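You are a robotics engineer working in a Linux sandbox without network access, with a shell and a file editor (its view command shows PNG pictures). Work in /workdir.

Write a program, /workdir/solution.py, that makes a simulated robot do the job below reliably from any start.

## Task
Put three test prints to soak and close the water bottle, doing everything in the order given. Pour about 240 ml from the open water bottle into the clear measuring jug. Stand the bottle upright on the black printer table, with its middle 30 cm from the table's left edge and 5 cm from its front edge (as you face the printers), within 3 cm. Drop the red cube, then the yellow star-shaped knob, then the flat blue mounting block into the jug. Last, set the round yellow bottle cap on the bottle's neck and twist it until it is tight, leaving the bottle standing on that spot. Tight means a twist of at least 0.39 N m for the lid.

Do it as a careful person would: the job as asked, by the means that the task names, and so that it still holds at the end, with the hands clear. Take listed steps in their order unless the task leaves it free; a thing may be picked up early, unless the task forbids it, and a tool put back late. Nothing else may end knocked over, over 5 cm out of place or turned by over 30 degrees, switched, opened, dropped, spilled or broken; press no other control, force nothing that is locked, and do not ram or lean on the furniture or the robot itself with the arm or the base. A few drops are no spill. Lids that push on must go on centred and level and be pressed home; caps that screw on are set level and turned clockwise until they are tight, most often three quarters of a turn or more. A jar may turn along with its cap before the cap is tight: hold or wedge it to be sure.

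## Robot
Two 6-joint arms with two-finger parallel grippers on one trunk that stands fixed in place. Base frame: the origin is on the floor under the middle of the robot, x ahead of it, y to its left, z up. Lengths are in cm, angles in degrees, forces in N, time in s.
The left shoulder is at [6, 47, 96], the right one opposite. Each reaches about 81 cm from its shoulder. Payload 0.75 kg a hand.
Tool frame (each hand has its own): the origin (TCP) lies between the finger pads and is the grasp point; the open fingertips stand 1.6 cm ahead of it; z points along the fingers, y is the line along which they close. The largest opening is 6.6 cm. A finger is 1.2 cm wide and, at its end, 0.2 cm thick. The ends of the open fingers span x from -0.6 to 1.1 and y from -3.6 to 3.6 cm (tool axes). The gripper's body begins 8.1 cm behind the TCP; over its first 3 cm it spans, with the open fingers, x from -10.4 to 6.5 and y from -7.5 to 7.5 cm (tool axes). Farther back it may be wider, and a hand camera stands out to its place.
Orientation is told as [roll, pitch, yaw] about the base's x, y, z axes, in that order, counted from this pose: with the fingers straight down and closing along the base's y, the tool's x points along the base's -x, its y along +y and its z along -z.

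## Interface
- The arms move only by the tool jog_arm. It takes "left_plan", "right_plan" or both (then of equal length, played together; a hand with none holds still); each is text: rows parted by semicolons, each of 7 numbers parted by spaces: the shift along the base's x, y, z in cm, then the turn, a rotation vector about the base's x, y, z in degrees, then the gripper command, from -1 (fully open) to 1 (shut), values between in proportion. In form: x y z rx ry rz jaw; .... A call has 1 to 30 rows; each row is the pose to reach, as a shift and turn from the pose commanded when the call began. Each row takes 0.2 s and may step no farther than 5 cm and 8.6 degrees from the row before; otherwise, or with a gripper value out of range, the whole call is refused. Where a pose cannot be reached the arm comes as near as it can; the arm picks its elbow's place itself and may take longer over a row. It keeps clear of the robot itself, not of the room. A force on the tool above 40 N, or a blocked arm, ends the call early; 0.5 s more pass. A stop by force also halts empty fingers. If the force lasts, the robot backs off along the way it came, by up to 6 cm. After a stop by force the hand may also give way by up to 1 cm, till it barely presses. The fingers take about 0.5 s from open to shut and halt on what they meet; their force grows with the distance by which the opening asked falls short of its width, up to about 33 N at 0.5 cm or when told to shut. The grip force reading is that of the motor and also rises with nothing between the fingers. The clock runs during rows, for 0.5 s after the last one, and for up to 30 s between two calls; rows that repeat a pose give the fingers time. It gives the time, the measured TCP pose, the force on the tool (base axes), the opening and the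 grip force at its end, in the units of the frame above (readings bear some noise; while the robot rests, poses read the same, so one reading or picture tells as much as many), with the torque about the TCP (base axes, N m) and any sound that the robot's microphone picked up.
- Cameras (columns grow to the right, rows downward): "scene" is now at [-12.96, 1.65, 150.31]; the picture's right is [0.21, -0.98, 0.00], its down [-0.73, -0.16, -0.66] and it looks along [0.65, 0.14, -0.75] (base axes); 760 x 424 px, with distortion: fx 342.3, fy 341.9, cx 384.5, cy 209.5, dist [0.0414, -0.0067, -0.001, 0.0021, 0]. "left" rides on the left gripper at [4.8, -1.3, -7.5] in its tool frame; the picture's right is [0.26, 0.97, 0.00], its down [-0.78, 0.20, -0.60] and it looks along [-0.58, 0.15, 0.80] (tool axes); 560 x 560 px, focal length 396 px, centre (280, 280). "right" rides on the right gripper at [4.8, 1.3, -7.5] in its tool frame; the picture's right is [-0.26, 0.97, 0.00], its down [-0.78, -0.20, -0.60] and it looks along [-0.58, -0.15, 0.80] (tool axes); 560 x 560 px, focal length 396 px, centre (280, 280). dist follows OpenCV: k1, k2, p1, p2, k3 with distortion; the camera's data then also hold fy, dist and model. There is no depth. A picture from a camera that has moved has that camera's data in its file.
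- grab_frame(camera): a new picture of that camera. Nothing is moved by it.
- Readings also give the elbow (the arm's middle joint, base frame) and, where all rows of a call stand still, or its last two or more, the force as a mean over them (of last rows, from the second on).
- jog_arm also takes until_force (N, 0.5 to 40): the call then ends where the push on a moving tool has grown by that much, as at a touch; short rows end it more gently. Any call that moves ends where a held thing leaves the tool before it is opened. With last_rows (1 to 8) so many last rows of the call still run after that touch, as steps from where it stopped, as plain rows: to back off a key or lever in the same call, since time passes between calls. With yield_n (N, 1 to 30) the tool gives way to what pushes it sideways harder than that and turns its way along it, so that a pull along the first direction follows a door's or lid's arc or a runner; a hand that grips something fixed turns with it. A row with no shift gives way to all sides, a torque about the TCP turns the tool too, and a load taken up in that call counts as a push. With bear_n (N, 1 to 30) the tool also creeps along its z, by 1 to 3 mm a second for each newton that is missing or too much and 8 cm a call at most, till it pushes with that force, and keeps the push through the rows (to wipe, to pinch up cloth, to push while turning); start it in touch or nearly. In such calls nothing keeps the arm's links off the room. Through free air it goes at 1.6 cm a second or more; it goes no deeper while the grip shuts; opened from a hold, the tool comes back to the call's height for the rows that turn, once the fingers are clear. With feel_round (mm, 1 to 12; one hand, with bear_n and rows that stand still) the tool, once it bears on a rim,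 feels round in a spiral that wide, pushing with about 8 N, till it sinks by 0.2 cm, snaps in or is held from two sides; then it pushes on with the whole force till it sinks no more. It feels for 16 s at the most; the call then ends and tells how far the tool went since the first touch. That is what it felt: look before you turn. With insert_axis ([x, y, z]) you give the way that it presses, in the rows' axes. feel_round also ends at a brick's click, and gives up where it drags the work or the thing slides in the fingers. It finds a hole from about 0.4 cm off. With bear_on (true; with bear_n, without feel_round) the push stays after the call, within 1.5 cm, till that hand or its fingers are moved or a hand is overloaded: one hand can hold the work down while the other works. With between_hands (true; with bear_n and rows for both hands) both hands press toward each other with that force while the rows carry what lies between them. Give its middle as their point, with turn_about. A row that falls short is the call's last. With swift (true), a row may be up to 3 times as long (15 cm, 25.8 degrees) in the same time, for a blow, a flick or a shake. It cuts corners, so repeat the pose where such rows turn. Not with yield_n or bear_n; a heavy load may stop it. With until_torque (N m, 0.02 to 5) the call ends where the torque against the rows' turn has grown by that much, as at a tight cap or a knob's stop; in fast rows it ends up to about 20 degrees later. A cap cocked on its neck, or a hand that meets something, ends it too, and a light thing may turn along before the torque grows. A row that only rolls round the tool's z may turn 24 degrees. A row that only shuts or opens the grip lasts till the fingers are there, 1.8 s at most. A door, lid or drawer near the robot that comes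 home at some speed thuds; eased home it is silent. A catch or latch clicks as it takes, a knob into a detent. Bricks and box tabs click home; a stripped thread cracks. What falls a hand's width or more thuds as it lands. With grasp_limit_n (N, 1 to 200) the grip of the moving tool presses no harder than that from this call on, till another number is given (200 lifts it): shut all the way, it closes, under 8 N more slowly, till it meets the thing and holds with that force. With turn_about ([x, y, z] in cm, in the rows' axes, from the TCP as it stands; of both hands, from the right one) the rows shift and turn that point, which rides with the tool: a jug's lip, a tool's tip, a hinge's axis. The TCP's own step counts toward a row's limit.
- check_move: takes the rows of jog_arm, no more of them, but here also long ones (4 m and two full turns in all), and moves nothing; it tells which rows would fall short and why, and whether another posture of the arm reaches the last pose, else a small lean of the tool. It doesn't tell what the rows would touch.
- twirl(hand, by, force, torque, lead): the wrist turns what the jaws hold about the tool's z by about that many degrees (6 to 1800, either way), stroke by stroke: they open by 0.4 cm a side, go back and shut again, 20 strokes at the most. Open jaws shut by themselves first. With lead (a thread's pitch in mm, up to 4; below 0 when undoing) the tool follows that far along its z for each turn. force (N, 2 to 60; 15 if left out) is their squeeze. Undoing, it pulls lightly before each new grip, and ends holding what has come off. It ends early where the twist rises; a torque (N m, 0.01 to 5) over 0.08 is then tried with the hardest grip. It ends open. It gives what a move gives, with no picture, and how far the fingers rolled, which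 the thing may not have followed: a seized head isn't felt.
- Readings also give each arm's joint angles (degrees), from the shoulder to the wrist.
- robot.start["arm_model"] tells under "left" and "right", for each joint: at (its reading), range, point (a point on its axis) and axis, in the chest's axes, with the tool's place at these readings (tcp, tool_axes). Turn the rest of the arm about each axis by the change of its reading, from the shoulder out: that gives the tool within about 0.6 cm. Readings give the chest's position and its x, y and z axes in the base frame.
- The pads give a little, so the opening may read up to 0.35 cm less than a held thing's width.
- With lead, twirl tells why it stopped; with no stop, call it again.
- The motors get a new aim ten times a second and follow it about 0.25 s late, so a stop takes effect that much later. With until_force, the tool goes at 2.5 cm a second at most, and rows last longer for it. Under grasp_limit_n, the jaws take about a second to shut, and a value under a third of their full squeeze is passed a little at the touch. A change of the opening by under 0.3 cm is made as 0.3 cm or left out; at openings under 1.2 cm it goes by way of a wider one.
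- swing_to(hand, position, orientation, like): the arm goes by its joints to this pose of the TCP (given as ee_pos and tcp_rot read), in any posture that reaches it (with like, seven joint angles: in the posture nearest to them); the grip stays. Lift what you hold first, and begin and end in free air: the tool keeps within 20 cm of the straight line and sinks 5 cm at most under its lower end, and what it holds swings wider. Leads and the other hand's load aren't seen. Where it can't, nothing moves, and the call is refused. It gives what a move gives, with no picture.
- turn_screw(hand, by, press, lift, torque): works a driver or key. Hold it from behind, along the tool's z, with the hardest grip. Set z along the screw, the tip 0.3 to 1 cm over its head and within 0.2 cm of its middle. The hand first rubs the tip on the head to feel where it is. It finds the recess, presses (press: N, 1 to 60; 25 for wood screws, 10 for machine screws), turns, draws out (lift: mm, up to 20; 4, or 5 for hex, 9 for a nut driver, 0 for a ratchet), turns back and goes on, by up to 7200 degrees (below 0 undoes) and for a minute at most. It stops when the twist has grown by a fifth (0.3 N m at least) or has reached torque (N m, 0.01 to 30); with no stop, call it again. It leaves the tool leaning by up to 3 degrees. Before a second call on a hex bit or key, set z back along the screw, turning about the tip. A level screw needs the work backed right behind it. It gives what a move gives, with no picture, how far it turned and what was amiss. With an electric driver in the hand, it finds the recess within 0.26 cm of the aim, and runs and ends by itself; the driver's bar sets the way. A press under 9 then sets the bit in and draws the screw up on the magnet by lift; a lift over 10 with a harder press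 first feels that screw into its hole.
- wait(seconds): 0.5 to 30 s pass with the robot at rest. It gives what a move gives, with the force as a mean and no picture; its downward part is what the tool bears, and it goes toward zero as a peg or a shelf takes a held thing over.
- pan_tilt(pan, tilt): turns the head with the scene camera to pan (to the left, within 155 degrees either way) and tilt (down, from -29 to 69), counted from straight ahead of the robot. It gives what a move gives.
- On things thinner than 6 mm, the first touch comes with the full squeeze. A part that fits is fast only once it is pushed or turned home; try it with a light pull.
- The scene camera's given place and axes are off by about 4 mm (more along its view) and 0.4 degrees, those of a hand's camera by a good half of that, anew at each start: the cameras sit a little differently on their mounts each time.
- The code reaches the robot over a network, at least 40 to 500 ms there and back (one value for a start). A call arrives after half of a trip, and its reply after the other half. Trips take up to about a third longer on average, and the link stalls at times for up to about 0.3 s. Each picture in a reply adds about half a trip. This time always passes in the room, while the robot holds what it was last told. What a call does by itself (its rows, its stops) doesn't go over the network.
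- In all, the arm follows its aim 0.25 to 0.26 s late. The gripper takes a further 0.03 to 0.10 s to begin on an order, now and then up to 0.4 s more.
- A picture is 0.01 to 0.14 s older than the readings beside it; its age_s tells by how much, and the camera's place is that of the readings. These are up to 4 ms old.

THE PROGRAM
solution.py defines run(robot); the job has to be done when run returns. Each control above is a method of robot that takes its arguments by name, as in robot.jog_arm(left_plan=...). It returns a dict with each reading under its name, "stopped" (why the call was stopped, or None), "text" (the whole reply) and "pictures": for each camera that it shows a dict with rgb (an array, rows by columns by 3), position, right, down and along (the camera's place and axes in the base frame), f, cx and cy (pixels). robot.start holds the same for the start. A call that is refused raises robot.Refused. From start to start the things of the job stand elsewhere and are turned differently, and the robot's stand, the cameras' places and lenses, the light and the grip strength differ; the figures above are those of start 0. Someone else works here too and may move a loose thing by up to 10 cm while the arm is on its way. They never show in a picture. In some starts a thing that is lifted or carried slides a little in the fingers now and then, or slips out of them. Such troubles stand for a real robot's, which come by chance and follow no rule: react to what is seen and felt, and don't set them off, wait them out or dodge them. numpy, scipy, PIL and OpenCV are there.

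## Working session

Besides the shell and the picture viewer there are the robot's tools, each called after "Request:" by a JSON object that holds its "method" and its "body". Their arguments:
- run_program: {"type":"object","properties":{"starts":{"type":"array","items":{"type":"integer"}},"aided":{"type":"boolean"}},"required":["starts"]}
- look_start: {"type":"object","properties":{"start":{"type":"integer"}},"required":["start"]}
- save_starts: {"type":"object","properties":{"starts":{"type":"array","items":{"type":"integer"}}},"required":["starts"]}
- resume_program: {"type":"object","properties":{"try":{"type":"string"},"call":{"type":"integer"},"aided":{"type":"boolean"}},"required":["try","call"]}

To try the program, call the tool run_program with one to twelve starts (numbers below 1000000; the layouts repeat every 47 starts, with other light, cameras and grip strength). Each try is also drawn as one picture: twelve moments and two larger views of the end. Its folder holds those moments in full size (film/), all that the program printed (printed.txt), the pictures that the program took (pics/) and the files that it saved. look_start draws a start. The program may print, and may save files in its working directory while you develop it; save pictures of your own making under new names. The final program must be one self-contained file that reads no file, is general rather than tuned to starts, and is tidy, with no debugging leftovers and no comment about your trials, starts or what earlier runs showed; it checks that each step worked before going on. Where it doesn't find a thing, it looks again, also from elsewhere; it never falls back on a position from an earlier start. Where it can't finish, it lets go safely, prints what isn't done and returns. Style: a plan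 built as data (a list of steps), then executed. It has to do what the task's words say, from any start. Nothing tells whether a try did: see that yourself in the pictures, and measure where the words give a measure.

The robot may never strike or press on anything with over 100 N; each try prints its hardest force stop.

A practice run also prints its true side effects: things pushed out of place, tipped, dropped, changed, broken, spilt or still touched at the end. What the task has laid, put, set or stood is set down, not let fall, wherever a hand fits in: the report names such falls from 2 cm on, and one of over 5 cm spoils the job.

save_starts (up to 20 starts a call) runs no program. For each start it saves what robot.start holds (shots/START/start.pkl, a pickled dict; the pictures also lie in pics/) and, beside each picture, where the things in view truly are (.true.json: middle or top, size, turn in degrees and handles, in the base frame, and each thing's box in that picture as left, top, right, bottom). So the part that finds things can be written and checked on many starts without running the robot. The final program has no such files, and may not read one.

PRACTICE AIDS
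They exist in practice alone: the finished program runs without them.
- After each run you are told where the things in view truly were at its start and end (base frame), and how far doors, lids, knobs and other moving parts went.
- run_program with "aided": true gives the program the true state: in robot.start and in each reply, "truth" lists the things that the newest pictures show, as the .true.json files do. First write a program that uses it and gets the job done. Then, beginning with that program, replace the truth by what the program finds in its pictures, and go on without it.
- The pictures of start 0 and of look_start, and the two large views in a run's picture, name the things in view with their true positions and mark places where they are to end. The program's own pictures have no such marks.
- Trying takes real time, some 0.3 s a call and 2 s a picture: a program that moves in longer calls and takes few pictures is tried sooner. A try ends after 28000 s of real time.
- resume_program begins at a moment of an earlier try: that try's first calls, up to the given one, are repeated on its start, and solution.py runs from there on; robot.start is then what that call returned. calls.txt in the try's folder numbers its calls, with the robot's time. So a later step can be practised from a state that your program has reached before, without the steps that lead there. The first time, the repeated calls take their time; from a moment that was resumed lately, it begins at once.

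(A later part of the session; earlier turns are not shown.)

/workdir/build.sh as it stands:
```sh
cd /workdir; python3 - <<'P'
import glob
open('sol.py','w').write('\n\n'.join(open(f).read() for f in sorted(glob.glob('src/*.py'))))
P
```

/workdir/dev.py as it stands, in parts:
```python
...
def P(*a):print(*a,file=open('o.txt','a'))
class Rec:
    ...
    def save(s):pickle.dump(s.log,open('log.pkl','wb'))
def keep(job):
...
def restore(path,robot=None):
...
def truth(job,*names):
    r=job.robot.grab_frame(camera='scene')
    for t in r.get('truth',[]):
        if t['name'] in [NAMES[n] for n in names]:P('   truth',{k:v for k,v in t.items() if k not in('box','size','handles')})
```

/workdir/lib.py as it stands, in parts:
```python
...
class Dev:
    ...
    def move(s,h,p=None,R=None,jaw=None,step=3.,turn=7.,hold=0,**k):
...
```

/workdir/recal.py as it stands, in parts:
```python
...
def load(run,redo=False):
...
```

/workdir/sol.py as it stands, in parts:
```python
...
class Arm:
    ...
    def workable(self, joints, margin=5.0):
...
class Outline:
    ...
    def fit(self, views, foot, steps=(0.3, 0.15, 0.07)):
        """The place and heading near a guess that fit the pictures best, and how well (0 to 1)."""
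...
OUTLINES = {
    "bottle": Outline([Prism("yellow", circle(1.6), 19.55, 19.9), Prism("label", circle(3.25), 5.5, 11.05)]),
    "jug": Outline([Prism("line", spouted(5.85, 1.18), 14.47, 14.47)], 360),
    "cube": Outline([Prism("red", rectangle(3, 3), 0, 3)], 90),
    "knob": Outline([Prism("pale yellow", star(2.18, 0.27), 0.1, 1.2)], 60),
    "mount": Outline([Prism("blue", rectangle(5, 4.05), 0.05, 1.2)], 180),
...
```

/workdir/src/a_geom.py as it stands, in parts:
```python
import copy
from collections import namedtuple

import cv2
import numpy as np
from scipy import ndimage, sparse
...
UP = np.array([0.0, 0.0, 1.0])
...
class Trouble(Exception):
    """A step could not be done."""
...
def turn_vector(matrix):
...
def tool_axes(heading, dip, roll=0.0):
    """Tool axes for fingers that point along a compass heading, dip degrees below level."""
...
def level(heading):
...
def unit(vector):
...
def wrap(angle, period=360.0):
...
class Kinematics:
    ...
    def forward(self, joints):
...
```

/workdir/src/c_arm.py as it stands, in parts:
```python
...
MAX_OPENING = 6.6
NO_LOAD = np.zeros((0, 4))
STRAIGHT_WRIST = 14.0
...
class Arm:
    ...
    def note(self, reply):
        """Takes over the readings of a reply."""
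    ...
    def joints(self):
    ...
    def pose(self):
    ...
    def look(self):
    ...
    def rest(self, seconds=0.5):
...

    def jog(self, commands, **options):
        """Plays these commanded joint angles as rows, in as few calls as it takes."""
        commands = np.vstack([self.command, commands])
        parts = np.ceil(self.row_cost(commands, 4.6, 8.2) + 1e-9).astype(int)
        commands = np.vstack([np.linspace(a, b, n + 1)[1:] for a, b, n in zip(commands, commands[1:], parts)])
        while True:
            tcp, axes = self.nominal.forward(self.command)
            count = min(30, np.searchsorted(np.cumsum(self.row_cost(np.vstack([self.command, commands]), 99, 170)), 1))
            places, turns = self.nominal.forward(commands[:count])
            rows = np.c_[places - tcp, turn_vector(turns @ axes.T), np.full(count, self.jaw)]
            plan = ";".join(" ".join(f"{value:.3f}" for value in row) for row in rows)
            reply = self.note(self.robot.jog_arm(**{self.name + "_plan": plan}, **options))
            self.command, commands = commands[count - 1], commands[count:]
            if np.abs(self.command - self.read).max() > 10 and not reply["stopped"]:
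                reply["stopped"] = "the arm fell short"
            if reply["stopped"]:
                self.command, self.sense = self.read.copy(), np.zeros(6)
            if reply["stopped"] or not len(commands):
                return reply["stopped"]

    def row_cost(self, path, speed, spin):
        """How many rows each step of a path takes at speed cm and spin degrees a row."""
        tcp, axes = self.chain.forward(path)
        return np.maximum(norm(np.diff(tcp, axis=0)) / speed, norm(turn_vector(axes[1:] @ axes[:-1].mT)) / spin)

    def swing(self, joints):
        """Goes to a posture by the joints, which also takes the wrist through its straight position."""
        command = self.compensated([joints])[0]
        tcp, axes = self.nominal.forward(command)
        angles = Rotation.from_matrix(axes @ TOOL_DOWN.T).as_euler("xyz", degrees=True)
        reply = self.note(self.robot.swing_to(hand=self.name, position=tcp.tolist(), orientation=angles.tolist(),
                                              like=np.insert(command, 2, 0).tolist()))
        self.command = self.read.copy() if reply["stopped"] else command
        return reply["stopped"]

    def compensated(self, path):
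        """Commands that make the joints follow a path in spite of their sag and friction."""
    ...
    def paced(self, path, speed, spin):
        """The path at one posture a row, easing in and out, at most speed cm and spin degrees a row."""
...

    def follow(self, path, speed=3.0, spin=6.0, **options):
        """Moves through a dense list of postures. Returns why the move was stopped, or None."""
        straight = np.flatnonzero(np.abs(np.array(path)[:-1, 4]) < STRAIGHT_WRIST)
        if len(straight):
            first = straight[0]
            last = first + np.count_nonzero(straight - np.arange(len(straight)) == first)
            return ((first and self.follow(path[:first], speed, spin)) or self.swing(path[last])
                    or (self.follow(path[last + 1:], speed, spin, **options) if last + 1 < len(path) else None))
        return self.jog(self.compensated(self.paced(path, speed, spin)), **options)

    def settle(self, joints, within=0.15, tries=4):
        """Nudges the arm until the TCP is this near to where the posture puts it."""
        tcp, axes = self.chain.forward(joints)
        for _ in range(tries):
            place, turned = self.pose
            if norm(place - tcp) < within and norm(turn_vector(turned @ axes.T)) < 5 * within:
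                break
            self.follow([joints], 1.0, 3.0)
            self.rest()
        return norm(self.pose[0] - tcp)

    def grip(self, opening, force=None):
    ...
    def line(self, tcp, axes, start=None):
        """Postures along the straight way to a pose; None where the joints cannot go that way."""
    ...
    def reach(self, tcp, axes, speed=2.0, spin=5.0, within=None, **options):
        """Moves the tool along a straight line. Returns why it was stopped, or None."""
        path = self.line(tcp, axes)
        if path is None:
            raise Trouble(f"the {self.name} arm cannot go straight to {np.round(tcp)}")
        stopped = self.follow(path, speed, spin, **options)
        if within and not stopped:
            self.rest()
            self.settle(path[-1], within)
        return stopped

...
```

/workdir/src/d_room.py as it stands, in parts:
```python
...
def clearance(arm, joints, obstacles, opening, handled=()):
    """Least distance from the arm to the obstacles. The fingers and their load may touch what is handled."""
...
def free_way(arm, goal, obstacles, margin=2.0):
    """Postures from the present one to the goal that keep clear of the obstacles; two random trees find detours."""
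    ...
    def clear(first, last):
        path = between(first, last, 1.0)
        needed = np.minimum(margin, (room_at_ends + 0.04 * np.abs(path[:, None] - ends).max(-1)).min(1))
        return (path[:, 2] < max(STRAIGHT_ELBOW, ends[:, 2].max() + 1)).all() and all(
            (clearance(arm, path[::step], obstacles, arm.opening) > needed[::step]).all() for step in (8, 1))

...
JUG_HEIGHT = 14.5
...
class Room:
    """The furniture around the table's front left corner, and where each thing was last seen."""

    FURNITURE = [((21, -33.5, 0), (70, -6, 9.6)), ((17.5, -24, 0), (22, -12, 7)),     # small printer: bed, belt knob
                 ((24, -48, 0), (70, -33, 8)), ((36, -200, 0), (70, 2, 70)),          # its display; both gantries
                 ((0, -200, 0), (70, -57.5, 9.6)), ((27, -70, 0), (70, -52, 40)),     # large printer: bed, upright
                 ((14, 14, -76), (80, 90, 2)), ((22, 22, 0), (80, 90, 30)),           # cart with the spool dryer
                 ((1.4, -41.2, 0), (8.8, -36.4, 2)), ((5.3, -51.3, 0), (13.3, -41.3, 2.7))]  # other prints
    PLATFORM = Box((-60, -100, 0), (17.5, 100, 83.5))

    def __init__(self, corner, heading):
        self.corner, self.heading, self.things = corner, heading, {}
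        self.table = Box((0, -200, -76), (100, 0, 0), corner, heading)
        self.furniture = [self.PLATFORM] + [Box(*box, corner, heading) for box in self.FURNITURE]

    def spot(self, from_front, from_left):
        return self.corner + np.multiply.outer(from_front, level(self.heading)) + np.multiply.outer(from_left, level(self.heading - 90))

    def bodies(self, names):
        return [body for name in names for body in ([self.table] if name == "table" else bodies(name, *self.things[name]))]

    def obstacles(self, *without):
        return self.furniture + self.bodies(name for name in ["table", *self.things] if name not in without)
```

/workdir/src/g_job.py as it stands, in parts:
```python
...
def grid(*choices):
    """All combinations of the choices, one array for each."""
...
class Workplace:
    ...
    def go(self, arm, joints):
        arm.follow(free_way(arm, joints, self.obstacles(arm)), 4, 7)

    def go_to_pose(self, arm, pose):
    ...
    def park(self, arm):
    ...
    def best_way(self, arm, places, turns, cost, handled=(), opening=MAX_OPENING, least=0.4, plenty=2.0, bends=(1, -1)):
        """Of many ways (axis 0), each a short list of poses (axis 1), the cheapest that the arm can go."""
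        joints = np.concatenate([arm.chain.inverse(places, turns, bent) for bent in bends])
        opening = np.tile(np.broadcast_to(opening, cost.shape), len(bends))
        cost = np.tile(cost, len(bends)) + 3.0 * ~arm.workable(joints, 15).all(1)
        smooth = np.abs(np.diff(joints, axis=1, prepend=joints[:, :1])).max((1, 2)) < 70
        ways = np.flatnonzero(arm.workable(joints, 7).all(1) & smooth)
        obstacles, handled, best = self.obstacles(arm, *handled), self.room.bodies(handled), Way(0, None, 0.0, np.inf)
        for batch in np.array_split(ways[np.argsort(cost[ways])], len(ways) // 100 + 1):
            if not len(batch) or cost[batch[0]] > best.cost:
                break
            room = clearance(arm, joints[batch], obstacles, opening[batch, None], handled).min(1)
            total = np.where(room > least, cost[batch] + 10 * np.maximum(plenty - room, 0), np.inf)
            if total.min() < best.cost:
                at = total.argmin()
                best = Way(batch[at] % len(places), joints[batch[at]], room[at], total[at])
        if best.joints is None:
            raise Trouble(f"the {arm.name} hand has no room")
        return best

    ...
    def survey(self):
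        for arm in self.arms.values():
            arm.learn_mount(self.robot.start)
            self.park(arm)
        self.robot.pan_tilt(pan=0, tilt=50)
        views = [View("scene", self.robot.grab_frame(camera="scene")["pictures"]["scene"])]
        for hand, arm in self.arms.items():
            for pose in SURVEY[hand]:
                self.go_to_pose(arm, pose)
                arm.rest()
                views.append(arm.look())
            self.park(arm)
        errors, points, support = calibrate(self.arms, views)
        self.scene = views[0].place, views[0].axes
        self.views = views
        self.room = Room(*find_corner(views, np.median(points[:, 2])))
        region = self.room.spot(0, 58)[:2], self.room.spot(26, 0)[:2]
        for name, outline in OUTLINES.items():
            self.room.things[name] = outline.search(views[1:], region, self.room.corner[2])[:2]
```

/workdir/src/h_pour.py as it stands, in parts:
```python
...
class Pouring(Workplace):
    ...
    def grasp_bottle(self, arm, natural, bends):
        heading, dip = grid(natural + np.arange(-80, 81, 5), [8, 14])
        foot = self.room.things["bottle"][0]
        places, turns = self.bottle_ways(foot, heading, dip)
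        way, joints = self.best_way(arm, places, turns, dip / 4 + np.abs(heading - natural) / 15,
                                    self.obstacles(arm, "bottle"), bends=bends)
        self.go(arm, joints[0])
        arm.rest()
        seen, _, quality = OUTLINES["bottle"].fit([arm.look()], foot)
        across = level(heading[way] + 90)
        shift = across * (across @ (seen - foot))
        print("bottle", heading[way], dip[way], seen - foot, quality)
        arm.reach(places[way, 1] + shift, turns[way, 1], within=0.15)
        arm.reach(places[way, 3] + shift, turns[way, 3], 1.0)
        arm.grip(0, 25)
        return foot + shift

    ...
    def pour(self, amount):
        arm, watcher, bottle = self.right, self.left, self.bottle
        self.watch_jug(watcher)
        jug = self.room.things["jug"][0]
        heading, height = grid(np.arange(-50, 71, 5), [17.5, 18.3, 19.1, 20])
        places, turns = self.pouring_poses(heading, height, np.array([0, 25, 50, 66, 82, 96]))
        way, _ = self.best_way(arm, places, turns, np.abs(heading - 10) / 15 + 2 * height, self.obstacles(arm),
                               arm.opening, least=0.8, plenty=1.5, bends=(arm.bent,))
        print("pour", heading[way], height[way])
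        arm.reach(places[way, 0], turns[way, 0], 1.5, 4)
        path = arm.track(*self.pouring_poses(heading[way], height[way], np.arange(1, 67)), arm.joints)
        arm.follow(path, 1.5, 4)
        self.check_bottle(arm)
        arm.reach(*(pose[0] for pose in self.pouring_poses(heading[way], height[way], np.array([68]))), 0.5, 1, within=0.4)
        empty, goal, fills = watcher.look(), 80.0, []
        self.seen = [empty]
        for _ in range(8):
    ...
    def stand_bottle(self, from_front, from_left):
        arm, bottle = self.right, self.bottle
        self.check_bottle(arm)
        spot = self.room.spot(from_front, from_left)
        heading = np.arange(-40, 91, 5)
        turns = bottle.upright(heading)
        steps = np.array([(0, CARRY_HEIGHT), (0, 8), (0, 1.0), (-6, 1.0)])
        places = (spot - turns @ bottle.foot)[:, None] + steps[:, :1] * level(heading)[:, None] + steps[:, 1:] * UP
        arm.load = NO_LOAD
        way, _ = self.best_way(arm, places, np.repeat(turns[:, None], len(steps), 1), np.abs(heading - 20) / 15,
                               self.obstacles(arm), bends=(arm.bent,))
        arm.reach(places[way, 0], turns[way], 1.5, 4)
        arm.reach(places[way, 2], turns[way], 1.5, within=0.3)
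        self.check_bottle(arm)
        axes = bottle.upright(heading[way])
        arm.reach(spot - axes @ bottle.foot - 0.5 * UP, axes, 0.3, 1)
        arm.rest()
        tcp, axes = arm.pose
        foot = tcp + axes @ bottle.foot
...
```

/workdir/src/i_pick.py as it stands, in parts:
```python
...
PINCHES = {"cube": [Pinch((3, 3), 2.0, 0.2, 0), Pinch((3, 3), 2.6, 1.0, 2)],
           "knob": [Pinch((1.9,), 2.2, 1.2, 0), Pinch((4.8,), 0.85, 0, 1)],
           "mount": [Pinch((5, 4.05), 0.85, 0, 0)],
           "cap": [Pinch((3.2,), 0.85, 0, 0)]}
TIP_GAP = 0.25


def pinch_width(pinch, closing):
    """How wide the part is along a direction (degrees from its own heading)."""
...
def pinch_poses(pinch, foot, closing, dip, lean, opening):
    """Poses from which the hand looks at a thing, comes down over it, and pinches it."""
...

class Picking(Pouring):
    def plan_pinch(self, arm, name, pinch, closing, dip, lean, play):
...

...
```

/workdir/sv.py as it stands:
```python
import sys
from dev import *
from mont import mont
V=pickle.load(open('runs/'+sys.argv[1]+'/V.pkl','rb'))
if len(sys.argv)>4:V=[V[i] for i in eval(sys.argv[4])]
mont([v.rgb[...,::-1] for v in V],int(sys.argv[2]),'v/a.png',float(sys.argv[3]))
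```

View /workdir/v/a.png

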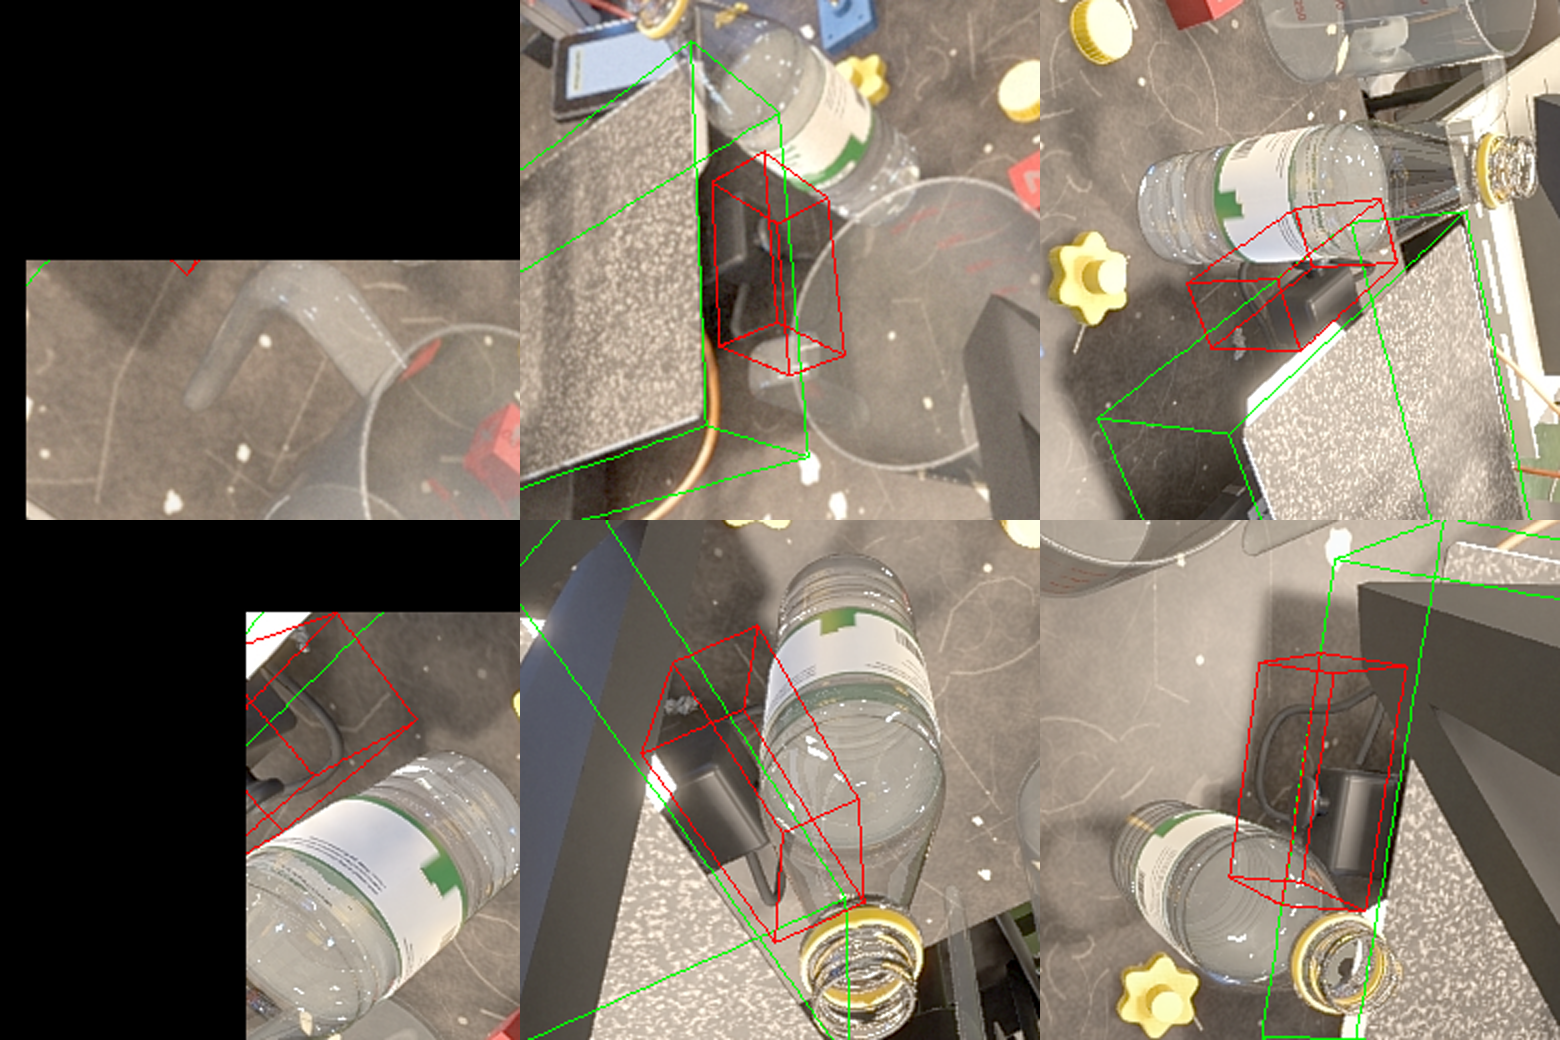

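```bash
cd /workdir; cat > ed.py <<'E'
def sub(f,a,b):
    f='/workdir/src/'+f;s=open(f).read();assert s.count(a)==1,(f,a,s.count(a));open(f,'w').write(s.replace(a,b))
def cut(f,a,z,b):
    """replace from a up to (not including) z; z None = end"""
    f='/workdir/src/'+f;s=open(f).read();assert s.count(a)==1,(f,a,s.count(a));i=s.index(a);j=s.index(z,i+1) if z else len(s);open(f,'w').write(s[:i]+b+s[j:])
E
python3 - <<'E'
from ed import *
sub('d_room.py','''[((21, -33.5, 0), (70, -6, 9.6)), ((17.5, -24, 0), (22, -12, 7)),     # small printer: bed, belt knob
''','''[((21.3, -33.5, 0), (70, -6, 9.6)), ((20, -21.5, 0), (22, -12.5, 7)),  # small printer: bed, belt housing
                 ((18, -20.2, 0), (22, -15.5, 6.8)),                                  # its belt knob and cable
''')
cut('c_arm.py','    def jog(self','    def row_cost','''    def jog(self, commands, **options):
        """Plays these commanded joint angles as rows. Returns whether a touch that was asked for ended the move."""
        commands = np.vstack([self.command, commands])
        parts = np.ceil(self.row_cost(commands, 4.6, 8.2) + 1e-9).astype(int)
        commands = np.vstack([np.linspace(a, b, n + 1)[1:] for a, b, n in zip(commands, commands[1:], parts)])
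        while len(commands):
            tcp, axes = self.nominal.forward(self.command)
            count = min(30, np.searchsorted(np.cumsum(self.row_cost(np.vstack([self.command, commands]), 99, 170)), 1))
            places, turns = self.nominal.forward(commands[:count])
            rows = np.c_[places - tcp, turn_vector(turns @ axes.T), np.full(count, self.jaw)]
            plan = ";".join(" ".join(f"{value:.3f}" for value in row) for row in rows)
            reply = self.note(self.robot.jog_arm(**{self.name + "_plan": plan}, **options))
            self.command, commands = commands[count - 1], commands[count:]
            if self.was_stopped(reply, "until_force" in options or "until_torque" in options):
                return True
        return False

    def was_stopped(self, reply, feeling=False):
        if not reply["stopped"] and np.abs(self.command - self.read).max() < 10:
            return False
        self.command, self.sense = self.read.copy(), np.zeros(6)
        if not (feeling and reply["stopped"]):
            raise Trouble(f"the {self.name} arm stopped: {reply['stopped'] or 'it fell short'}")
        return True

''')
sub('c_arm.py','''        self.command = self.read.copy() if reply["stopped"] else command
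        return reply["stopped"]
''','''        self.command = command
        self.was_stopped(reply)
''')
cut('c_arm.py','    def follow(self','    def settle','''    def follow(self, path, speed=3.0, spin=6.0, **options):
        """Moves through a dense list of postures, at one speed or one for each."""
        speed = np.broadcast_to(speed, len(path))
        straight = np.flatnonzero(np.abs(np.array(path)[:-1, 4]) < STRAIGHT_WRIST)
        if not len(straight):
            return self.jog(self.compensated(self.paced(path, speed, spin)), **options)
        first = straight[0]
        last = first + np.count_nonzero(straight - np.arange(len(straight)) == first)
        if first:
            self.follow(path[:first], speed[:first], spin)
        self.swing(path[last])
        return last + 1 < len(path) and self.follow(path[last + 1:], speed[last + 1:], spin, **options)

''')
sub('c_arm.py','''"""Moves the tool along a straight line. Returns why it was stopped, or None."""''','''"""Moves the tool along a straight line. Returns whether a touch that was asked for ended the move."""''')
sub('g_job.py','''        arm.follow(free_way(arm, joints, self.obstacles(arm)), 4, 7)
''','''        """Takes a free way to a posture, slowly where it is narrow."""
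        obstacles = self.obstacles(arm)
        path = free_way(arm, joints, obstacles)
        room = ndimage.minimum_filter1d(clearance(arm, path, obstacles, arm.opening), 5)
        arm.follow(path, np.clip(0.7 * room, 1, 4), 7)
''')
cut('h_pour.py','        way, joints = self.best_way(arm, places, turns, dip / 4','        arm.rest()','''        way, joints = self.best_way(arm, places, turns, dip / 4 + np.abs(heading - natural) / 15, ["bottle"], bends=bends)[:2]
        self.go(arm, joints[0])
''')
cut('h_pour.py','        way, _ = self.best_way(arm, places, turns, np.abs(heading - 10)','        print("pour"','''        way = self.best_way(arm, places, turns, np.abs(heading - 10) / 15 + 2 * height, opening=arm.opening,
                            least=0.6, plenty=1.0, bends=(arm.bent,)).number
''')
sub('h_pour.py','[17.5, 18.3, 19.1, 20]','[18.5, 19.3, 20.1, 21]')
cut('h_pour.py','        way, _ = self.best_way(arm, places, np.repeat','        arm.reach(places[way, 0], turns[way], 1.5, 4)','''        way = self.best_way(arm, places, np.repeat(turns[:, None], len(steps), 1), np.abs(heading - 20) / 15,
                            bends=(arm.bent,)).number
''')
cut('i_pick.py','class Picking',None,'''Pick = namedtuple("Pick", "cost arm pinch closing dip lean opening joints")


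class Picking(Pouring):
    def best_pinch(self, arm, name, pinch, closing, dip, lean, play):
        foot, heading = self.room.things[name]
        opening = np.minimum(pinch_width(pinch, closing) + np.abs(lean) / 30 + play, MAX_OPENING)
        askew = np.abs(wrap(closing, 90)) * (len(pinch.size) > 1)
        cost = pinch.cost + askew / 5 + np.abs(lean) / 3 + np.abs(dip - 90) / 20 + 5 * (1.8 - play)
        way = self.best_way(arm, *pinch_poses(pinch, foot, heading + closing, dip, lean, opening), cost,
                            [name, "table"], opening, least=-1.0, plenty=1.5)
        return Pick(way.cost, arm, pinch, *(values[way.number] for values in (closing, dip, lean, opening)), way.joints)

    def plan_pick(self, name, arms, leans=(-12, 0, 12)):
        """The best way to pinch a thing: a rough search, then a fine one around its result."""
        picks = []
        for arm, pinch in product(arms, PINCHES[name]):
            with suppress(Trouble):
                rough = self.best_pinch(arm, name, pinch, *grid(np.arange(0, 360, 15), np.arange(20, 161, 10), leans, [1.4]))
                picks.append(self.best_pinch(arm, name, pinch, *grid(
                    rough.closing + np.arange(-15, 16, 3), rough.dip + np.arange(-9, 10, 3),
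                    rough.lean + np.linspace(-max(leans), max(leans), len(leans) * 3 - 2), [1.0, 1.4, 1.8])))
        if not picks:
            raise Trouble(f"no hand fits around the {name}")
        return min(picks, key=lambda pick: pick.cost)

    def pick_up(self, name, pick):
        arm, (expected, heading) = pick.arm, self.room.things[name]
        arm.grip(pick.opening)
        self.go(arm, pick.joints[0])
        arm.rest()
        self.seen.append(arm.look())
        foot, turned, quality = OUTLINES[name].fit(self.seen[-1:], expected)
        print("pick", name, arm.name, np.array([pick.cost, heading + pick.closing - 90, pick.dip, pick.lean, pick.opening]), pick.joints[2], foot - expected, turned - heading, quality)
        places, turns = pinch_poses(pick.pinch, foot, heading + pick.closing, pick.dip, pick.lean, pick.opening)
        arm.reach(places[1], turns[1], 0.8, within=0.2)
        arm.reach(places[2], turns[2], 0.4, within=0.15)
        print("at", arm.pose[0] - places[2], arm.force)
        arm.grip(0, 25)
        tcp, axes = arm.pose
        self.held = axes.T @ (foot - tcp), axes.T @ UP
        del self.room.things[name]
        arm.load = np.array([[*(self.held[0] + 1.2 * self.held[1]), SIZES[name]]])
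        arm.reach(places[1], turns[1], 0.6)
        arm.reach(places[0], turns[0], 0.8)
        self.seen.append(arm.look())
        print("opening", arm.opening, self.held, arm.pose[0] - places[0])
        return arm

    def set_down(self, arm, name, spot):
        foot, upward = self.held
        axes = arm.pose[1]
        arm.reach(spot - axes @ foot + 3.5 * UP, axes, 1.5)
        arm.reach(spot - axes @ foot + 1.0 * UP, axes, 0.8, within=0.2)
        arm.reach(spot - axes @ foot - 0.2 * UP, axes, 0.3)
        arm.rest()
        print("down", arm.pose[0] + arm.pose[1] @ foot - spot, arm.force)
        arm.grip(arm.opening + 1.8)
        arm.load, self.room.things[name] = NO_LOAD, (spot, 0.0)
        arm.reach(arm.pose[0] + 4 * UP, axes, 0.8)

    def drop_in_jug(self, name):
        arm = self.pick_up(name, self.plan_pick(name, self.arms.values()))
        jug = self.room.things["jug"][0]
        heading, dip, height, aside = grid(np.arange(0, 360, 15), np.arange(30, 151, 10), np.arange(6, 15.1, 1.5), [-1.5, 0, 1.5])
        axes = tool_axes(heading, dip)
        low = jug + height[:, None] * UP + aside[:, None] * level(heading) - axes @ arm.load[0, :3]
        rise = (JUG_HEIGHT + 4.5 - height)[:, None, None] * np.array([1, 0.5, 0])[:, None]
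        places = low[:, None] + rise * unit(UP - axes[:, None, :, 2])
        way = self.best_way(arm, places, np.repeat(axes[:, None], 3, 1), height + np.abs(aside), opening=arm.opening + 1,
                            least=0.6, plenty=1.2)
        print("drop", heading[way.number], dip[way.number], height[way.number], aside[way.number], way.room, way.joints[2])
        self.go(arm, way.joints[0])
        arm.rest()
        self.seen.append(arm.look())
        arm.reach(low[way.number], axes[way.number], 1.0)
        arm.grip(arm.opening + 1)
        arm.load = NO_LOAD
        arm.rest()
        arm.reach(places[way.number, 0], axes[way.number], 1.0)
        self.seen.append(arm.look())
        self.park(arm)
''')
sub('i_pick.py','TIP_GAP = 0.25\n','SIZES = {"cube": 2.4, "knob": 2.6, "mount": 3.2, "cap": 1.7}\nTIP_GAP = 0.25\n')
sub('a_geom.py','from collections import namedtuple\n','from collections import namedtuple\nfrom contextlib import suppress\nfrom itertools import product\n')
E
sh build.sh; cat > solution.py <<'E'
import sys
sys.path.insert(0,'/workdir')
from dev import *
def run(robot):
    J=restore('015_start2/state55.pkl',robot);J.__class__=Picking;J.seen=[]
    try:
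        a=J.pick_up('cap',J.plan_pick('cap',[J.right],(0,)));truth(J,'cap')
        J.set_down(a,'cap',J.room.spot(2.6,47));truth(J,'cap');P(J.room.things['cap']);J.park(a);keep(J)
        for n in('cube','knob','mount'):J.drop_in_jug(n);truth(J,n,'jug');keep(J)
    finally:pickle.dump(J.seen,open('V.pkl','wb'));J.robot.save()
E
cat > solution2.py <<'E'
E
rm solution2.py; sed -i "s/J=restore('015_start2\/state55.pkl',robot)/J=restore('015_start2\/state117.pkl',robot)/" solution.py; python3 - <<'E'
s=open('/workdir/solution.py').read()
i=s.index("        a=J.pick_up");j=s.index("        for n in")
open('/workdir/solution.py','w').write(s[:i]+"        J.right.reach(J.right.pose[0]+6*UP,J.right.pose[1]);J.park(J.right);J.park(J.left)\n"+s[j:])
E
cat solution.py
```

```text
import sys
sys.path.insert(0,'/workdir')
from dev import *
def run(robot):
    J=restore('015_start2/state117.pkl',robot);J.__class__=Picking;J.seen=[]
    try:
        J.right.reach(J.right.pose[0]+6*UP,J.right.pose[1]);J.park(J.right);J.park(J.left)
        for n in('cube','knob','mount'):J.drop_in_jug(n);truth(J,n,'jug');keep(J)
    finally:pickle.dump(J.seen,open('V.pkl','wb'));J.robot.save()
```

Request:
{"method": "resume_program", "body": {"try": "015_start2", "call": 117, "aided": true}}

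```text
start 2: the program crashed; ended at 297 s after 21 calls; force stops 0; side effects: test cube is still touched; picture: runs/017_start2/film.png
truly, at the start (base frame, cm): water bottle middle [43.4, -3.1, 86.6], turned 163.0 degrees; measuring jug middle [37.0, 14.5, 83.2], turned -7.0 degrees; printer table top [40.0, 3.0, 76.0], turned -90.0 degrees; printed cube middle [32.6, 3.4, 77.5], turned 98.0 degrees; printed knob middle [44.0, -11.0, 77.3], turned -90.0 degrees; printed mount middle [44.0, -18.0, 77.0], turned -90.0 degrees; lid middle [33.0, -4.0, 76.6], turned -90.0 degrees; belt tension knob middle [48.7, 1.0, 81.6], turned to 150.0 degrees (shut 0.0, open 180.0); printed bracket middle [35.1, -18.8, 77.0], turned 2.0 degrees; blue mount brass insert middle [44.0, -18.0, 78.3], slid to -0.0 (shut 0.0, open 0.6); printed fan cover middle [39.3, -26.3, 77.3], turned -85.0 degrees; data cable middle [51.8, 2.2, 78.5]; filament scrap middle [47.7, -19.1, 76.2], turned -70.0 degrees
truly, at the end (base frame, cm): water bottle middle [35.2, -10.2, 86.6], turned -144.0 degrees; measuring jug middle [37.0, 14.5, 83.2], turned -7.0 degrees; printer table top [40.0, 3.0, 76.0], turned -90.0 degrees; printed cube middle [28.7, -12.7, 97.0], turned 68.0 degrees; printed knob middle [44.0, -11.0, 77.3], turned -90.0 degrees; printed mount middle [44.0, -18.0, 77.0], turned -90.0 degrees; printed bracket middle [35.1, -18.8, 77.0], turned 2.0 degrees; lid middle [33.0, -4.0, 76.6], turned -90.0 degrees; blue mount brass insert middle [44.0, -18.0, 78.3], slid to -0.0 (shut 0.0, open 0.6); printed fan cover middle [39.3, -26.3, 77.3], turned -85.0 degrees; belt tension knob middle [48.7, 1.0, 81.6], turned to 150.0 degrees (shut 0.0, open 180.0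); filament scrap middle [47.7, -19.1, 76.2], turned -70.0 degrees; data cable middle [51.8, 2.2, 78.5]; filament scrap middle [52.8, -2.0, 76.3], turned -20.0 degrees; small printer print key middle [57.5, -19.7, 79.6], slid to -0.0 (shut 0.0, open 0.2); small printer heat key middle [57.4, -21.8, 79.6], slid to -0.0 (shut 0.0, open 0.2)
truly, parts that move: belt tension knob turns from 0 (shut) to 180 (open) degrees: 150 at the start, 150 to 150 on the way, 150 at the end; blue mount brass insert slides from 0 (shut) to 6 (open) mm: -0 at the start, -0 to -0 on the way, -0 at the end; large printer print key slides from 0 (shut) to 2 (open) mm: -0 at the start, -0 to -0 on the way, -0 at the end; small printer head slides from -220 (shut) to 0 (open) mm: -0 at the start, -0 to -0 on the way, -0 at the end; small printer bed slides from 0 (shut) to 190 (open) mm: 0 at the start, 0 to 0 on the way, 0 at the end; small printer print key slides from 0 (shut) to 2 (open) mm: -0 at the start, -0 to -0 on the way, -0 at the end; small printer heat key slides from 0 (shut) to 2 (open) mm: -0 at the start, -0 to -0 on the way, -0 at the end
Traceback (most recent call last):
  File "solution.py", line 8, in run
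    for n in('cube','knob','mount'):J.drop_in_jug(n);truth(J,n,'jug');keep(J)
                                    ~~~~~~~~~~~~~^^^
  File "/workdir/sol.py", line 1299, in drop_in_jug
    self.go(arm, way.joints[0])
    ~~~~~~~^^^^^^^^^^^^^^^^^^^^
  File "/workdir/sol.py", line 1013, in go
    arm.follow(path, np.clip(0.7 * room, 1, 4), 7)
    ~~~~~~~~~~^^^^^^^^^^^^^^^^^^^^^^^^^^^^^^^^^^^^
  File "/workdir/sol.py", line 490, in follow
    self.swing(path[last])
    ~~~~~~~~~~^^^^^^^^^^^^
  File "/workdir/sol.py", line 455, in swing
    reply = self.note(self.robot.swing_to(hand=self.name, position=tcp.tolist(), orientation=angles.tolist(),
                      ~~~~~~~~~~~~~~~~~~~^^^^^^^^^^^^^^^^^^^^^^^^^^^^^^^^^^^^^^^^^^^^^^^^^^^^^^^^^^^^^^^^^^^^
  File "/workdir/dev.py", line 11, in f
    r=getattr(s._r,n)(**k);s.n+=1;s.log.append((n,k,{a:b for a,b in r.items() if a!='pictures'}))
Refused: it found no way there; nothing moved
```

```bash
cd /workdir; cat runs/017_start2/o.txt; python3 sv.py 017_start2 2 0.8; cat > e21.py <<'E'
from dev import *
import sys
L=pickle.load(open(f'runs/{sys.argv[1]}/log.pkl','rb'))
h=sys.argv[2]
for i,(n,k,r) in enumerate(L):
    if len(sys.argv)>3 and i<int(sys.argv[3]):continue
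    if h+'_ee_pos' in r and (n=='wait' or h in str(k)):print(i,n,{a:(b if 'plan' not in a else b.count(';')+1) for a,b in k.items() if a not in('position','orientation','hand')},r['time_s'],r[h+'_ee_pos'],r[h+'_joint angles'],r[h+'_width'],r[h+'_contact_force'],r.get('stopped') or '')
E
python3 e21.py 017_start2 right | tail -8
```

```text
pick cube left [ 1.5   8.78 60.    0.    4.8 ] [ 70.38  42.51  85.88 -38.93  52.48 103.67] [0.06 0.   0.  ] -0.2609353159030263 0.9325737953186035
at [ 0.06 -0.09  0.1 ] [-4.9 12.5  5.8]
opening 2.9 (array([1.11, 0.16, 1.93]), array([-0.5 , -0.01, -0.87])) [-0.09  0.16 -0.2 ]
drop 30 70 12.0 0.0 1.2567454479775986 [ 56.99  21.19  96.48 156.94 -63.08 -82.31]
1 jog_arm {'right_plan': 6} 253.5 [34.67, -15.47, 92.2] [28.7, 16.3, 0.0, 139.6, -51.1, -63.4, 23.7] 6.59 [10.0, 4.0, -13.5] 
2 jog_arm {'right_plan': 8} 256.1 [40.83, -21.23, 97.74] [32.1, -5.7, 0.0, 135.9, -39.9, -15.1, 17.2] 6.59 [4.3, -2.2, -9.3] 
3 swing_to {'like': [33.725338820341335, -16.463993426381943, 0.0, 128.6249028529871, -30.73424644351437, 15.0719063901994, 17.562422122425534]} 257.8 [41.7, -26.48, 101.95] [33.6, -14.8, 0.0, 129.5, -31.0, 14.8, 17.6] 6.59 [4.0, -0.7, -7.6] 
4 jog_arm {'right_plan': 12} 261.0 [19.74, -35.68, 112.29] [39.1, -39.6, 0.0, 112.1, 0.3, 96.7, 12.9] 6.59 [3.6, 0.7, -6.5] 
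8 wait {'seconds': 0.5} 275.1 [19.66, -35.67, 112.58] [39.2, -39.9, 0.0, 111.7, 0.4, 96.9, 12.9] 6.59 [3.6, 2.2, -0.3] 
11 wait {'seconds': 0.5} 279.3 [19.64, -35.67, 112.61] [39.3, -39.9, 0.0, 111.7, 0.4, 96.9, 12.9] 6.59 [3.5, 2.0, -0.3] 
13 wait {'seconds': 0.5} 281.6 [19.62, -35.68, 112.62] [39.3, -39.9, 0.0, 111.7, 0.4, 96.9, 12.9] 6.59 [3.0, 1.6, 1.1] 
15 wait {'seconds': 0.5} 285.0 [19.61, -35.69, 112.64] [39.3, -40.0, 0.0, 111.7, 0.4, 97.0, 12.9] 6.59 [2.8, 3.0, 1.0] 
```

View /workdir/v/a.png

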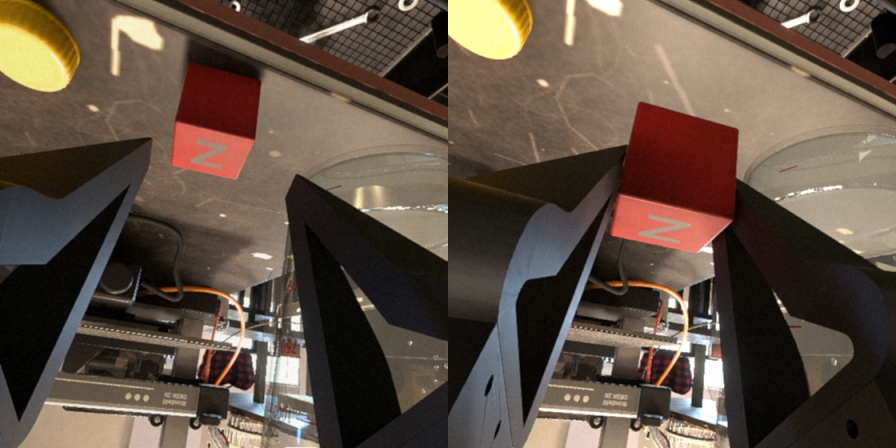

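```bash
cd /workdir; python3 - <<'E'
from ed import *
sub('d_room.py','''        needed = np.minimum(margin, (room_at_ends + 0.04 * np.abs(path[:, None] - ends).max(-1)).min(1))
''','''        needed = np.minimum(margin, (room_at_ends + 0.04 * np.abs(path[:, None] - ends).max(-1)).min(1))
        needed[np.abs(path[:, 4]) < STRAIGHT_WRIST] = 2.5 * margin
''')
sub('g_job.py','''        cost = np.tile(cost, len(bends)) + 3.0 * ~arm.workable(joints, 15).all(1)
''','''        travel = np.abs(joints[:, 0] - arm.joints).max(1) / 100 + (joints[:, 0, 4] * arm.bent < 0)
        cost = np.tile(cost, len(bends)) + travel + 3.0 * ~arm.workable(joints, 15).all(1)
''')
sub('i_pick.py','''                            least=0.6, plenty=1.2)
        print("drop"''','''                            least=0.6, plenty=1.2, bends=(arm.bent,))
        print("drop"''')
E
sh build.sh
```

```text
(no output)
```

Request:
{"method": "resume_program", "body": {"try": "015_start2", "call": 117, "aided": true}}

```text
start 2: the program ran to its end; ended at 408 s after 73 calls; force stops 0; side effects: none; picture: runs/018_start2/film.png
truly, at the start (base frame, cm): water bottle middle [43.4, -3.1, 86.6], turned 163.0 degrees; measuring jug middle [37.0, 14.5, 83.2], turned -7.0 degrees; printer table top [40.0, 3.0, 76.0], turned -90.0 degrees; printed cube middle [32.6, 3.4, 77.5], turned 98.0 degrees; printed knob middle [44.0, -11.0, 77.3], turned -90.0 degrees; printed mount middle [44.0, -18.0, 77.0], turned -90.0 degrees; lid middle [33.0, -4.0, 76.6], turned -90.0 degrees; belt tension knob middle [48.7, 1.0, 81.6], turned to 150.0 degrees (shut 0.0, open 180.0); printed bracket middle [35.1, -18.8, 77.0], turned 2.0 degrees; blue mount brass insert middle [44.0, -18.0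, 78.3], slid to -0.0 (shut 0.0, open 0.6); printed fan cover middle [39.3, -26.3, 77.3], turned -85.0 degrees; data cable middle [51.8, 2.2, 78.5]; filament scrap middle [47.7, -19.1, 76.2], turned -70.0 degrees
truly, at the end (base frame, cm): water bottle middle [35.2, -10.2, 86.6], turned -144.0 degrees; measuring jug middle [37.0, 14.5, 83.2], turned -7.0 degrees; printer table top [40.0, 3.0, 76.0], turned -90.0 degrees; printed cube middle [33.6, 12.8, 80.1], turned 137.0 degrees; printed knob middle [34.3, 17.0, 80.4], turned -92.0 degrees; printed mount middle [38.1, 14.2, 79.3], turned -106.0 degrees; large printer print key middle [32.9, -46.0, 81.1], slid to -0.0 (shut 0.0, open 0.2); large printer heat key middle [32.9, -48.3, 81.1], slid to -0.0 (shut 0.0, open 0.2); large printer park key middle [32.9, -50.5, 81.1], slid to -0.0 (shut 0.0, open 0.2); printed fan cover middle [39.3, -26.3, 77.3], turned -85.0 degrees; printed bracket middle [35.1, -18.8, 77.0], turned 2.0 degrees
truly, parts that move: belt tension knob turns from 0 (shut) to 180 (open) degrees: 150 at the start, 150 to 150 on the way, 150 at the end; blue mount brass insert slides from 0 (shut) to 6 (open) mm: -0 at the start, -0 to -0 on the way, 0 at the end; large printer print key slides from 0 (shut) to 2 (open) mm: -0 at the start, -0 to -0 on the way, -0 at the end; small printer head slides from -220 (shut) to 0 (open) mm: -0 at the start, -0 to -0 on the way, -0 at the end; small printer bed slides from 0 (shut) to 190 (open) mm: 0 at the start, 0 to 0 on the way, 0 at the end; small printer print key slides from 0 (shut) to 2 (open) mm: -0 at the start, -0 to -0 on the way, -0 at the end; large printer heat key slides from 0 (shut) to 2 (open) mm: -0 at the start, -0 to -0 on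 the way, -0 at the end; large printer park key slides from 0 (shut) to 2 (open) mm: -0 at the start, -0 to -0 on the way, -0 at the end
```

```bash
cd /workdir; cat runs/018_start2/o.txt; cat runs/018_start2/printed.txt; python3 sv.py 018_start2 4 0.65
```

```text
pick cube right [ 2.31  8.78 60.    0.    4.8 ] [ 71.05  47.82  75.1  -36.43  48.18  84.95] [0.08 0.04 0.  ] -0.6093743868413988 0.9643518108211152
at [ 0.1   0.03 -0.  ] [0.5 2.4 5.2]
opening 2.9 (array([1.1 , 0.11, 1.75]), array([-0.5 , -0.  , -0.87])) [0.04 0.03 0.09]
drop 60 50 13.5 0.0 1.1333302891502233 [65.07 47.22 54.98 -5.29 37.95  8.07]
   truth {'name': 'measuring jug', 'centre': [37.0, 14.5, 83.2], 'yaw': -7.0, 'tilt': 0, 'foot_top_z': [76.0, 90.5]}
   truth {'name': 'printed cube', 'centre': [35.4, 14.4, 79.7], 'yaw': 155.0, 'tilt': 46, 'foot_top_z': [77.5, 81.9]}
state 145 t 313.5
pick knob right [  2.59 269.65 127.     0.     3.7 ] [31.23 37.73 96.9  56.04 38.24 78.23] [0.07 0.   0.  ] 0.3549614808090844 0.9271730545795325
at [-0.02 -0.01  0.  ] [1.8 1.  6.5]
opening 1.64 (array([-1.25, -0.04,  2.85]), array([ 0.6,  0. , -0.8])) [ 0.07 -0.    0.1 ]
drop 270 140 13.5 0.0 1.3158187937326509 [ 56.56  44.89  62.76  45.33  36.43 117.88]
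   truth {'name': 'measuring jug', 'centre': [37.0, 14.5, 83.2], 'yaw': -7.0, 'tilt': 0, 'foot_top_z': [76.0, 90.5]}
   truth {'name': 'printed knob', 'centre': [34.6, 16.9, 80.2], 'yaw': -72.0, 'tilt': 1, 'foot_top_z': [78.8, 81.5]}
state 168 t 364.0
pick mount right [ 0.74 90.   90.    0.    5.85] [ 36.99  39.05  87.22   0.06  53.67 -53.04] [-0.07  0.    0.  ] 0.0 0.9443835616111755
at [-0.05 -0.04  0.04] [0.8 2.3 5.6]
opening 3.91 (array([-0.01,  0.02,  1.84]), array([-0.01, -0.  , -1.  ])) [-0.05  0.    0.05]
drop 75 50 15.0 0.0 1.6759497547095 [ 61.61  46.36  54.43  13.23  40.67 -20.44]
   truth {'name': 'measuring jug', 'centre': [37.0, 14.5, 83.2], 'yaw': -7.0, 'tilt': 0, 'foot_top_z': [76.0, 90.5]}
   truth {'name': 'printed mount', 'centre': [38.1, 14.2, 79.3], 'yaw': -106.0, 'tilt': 45, 'foot_top_z': [77.0, 81.7]}
state 190 t 407.1
```

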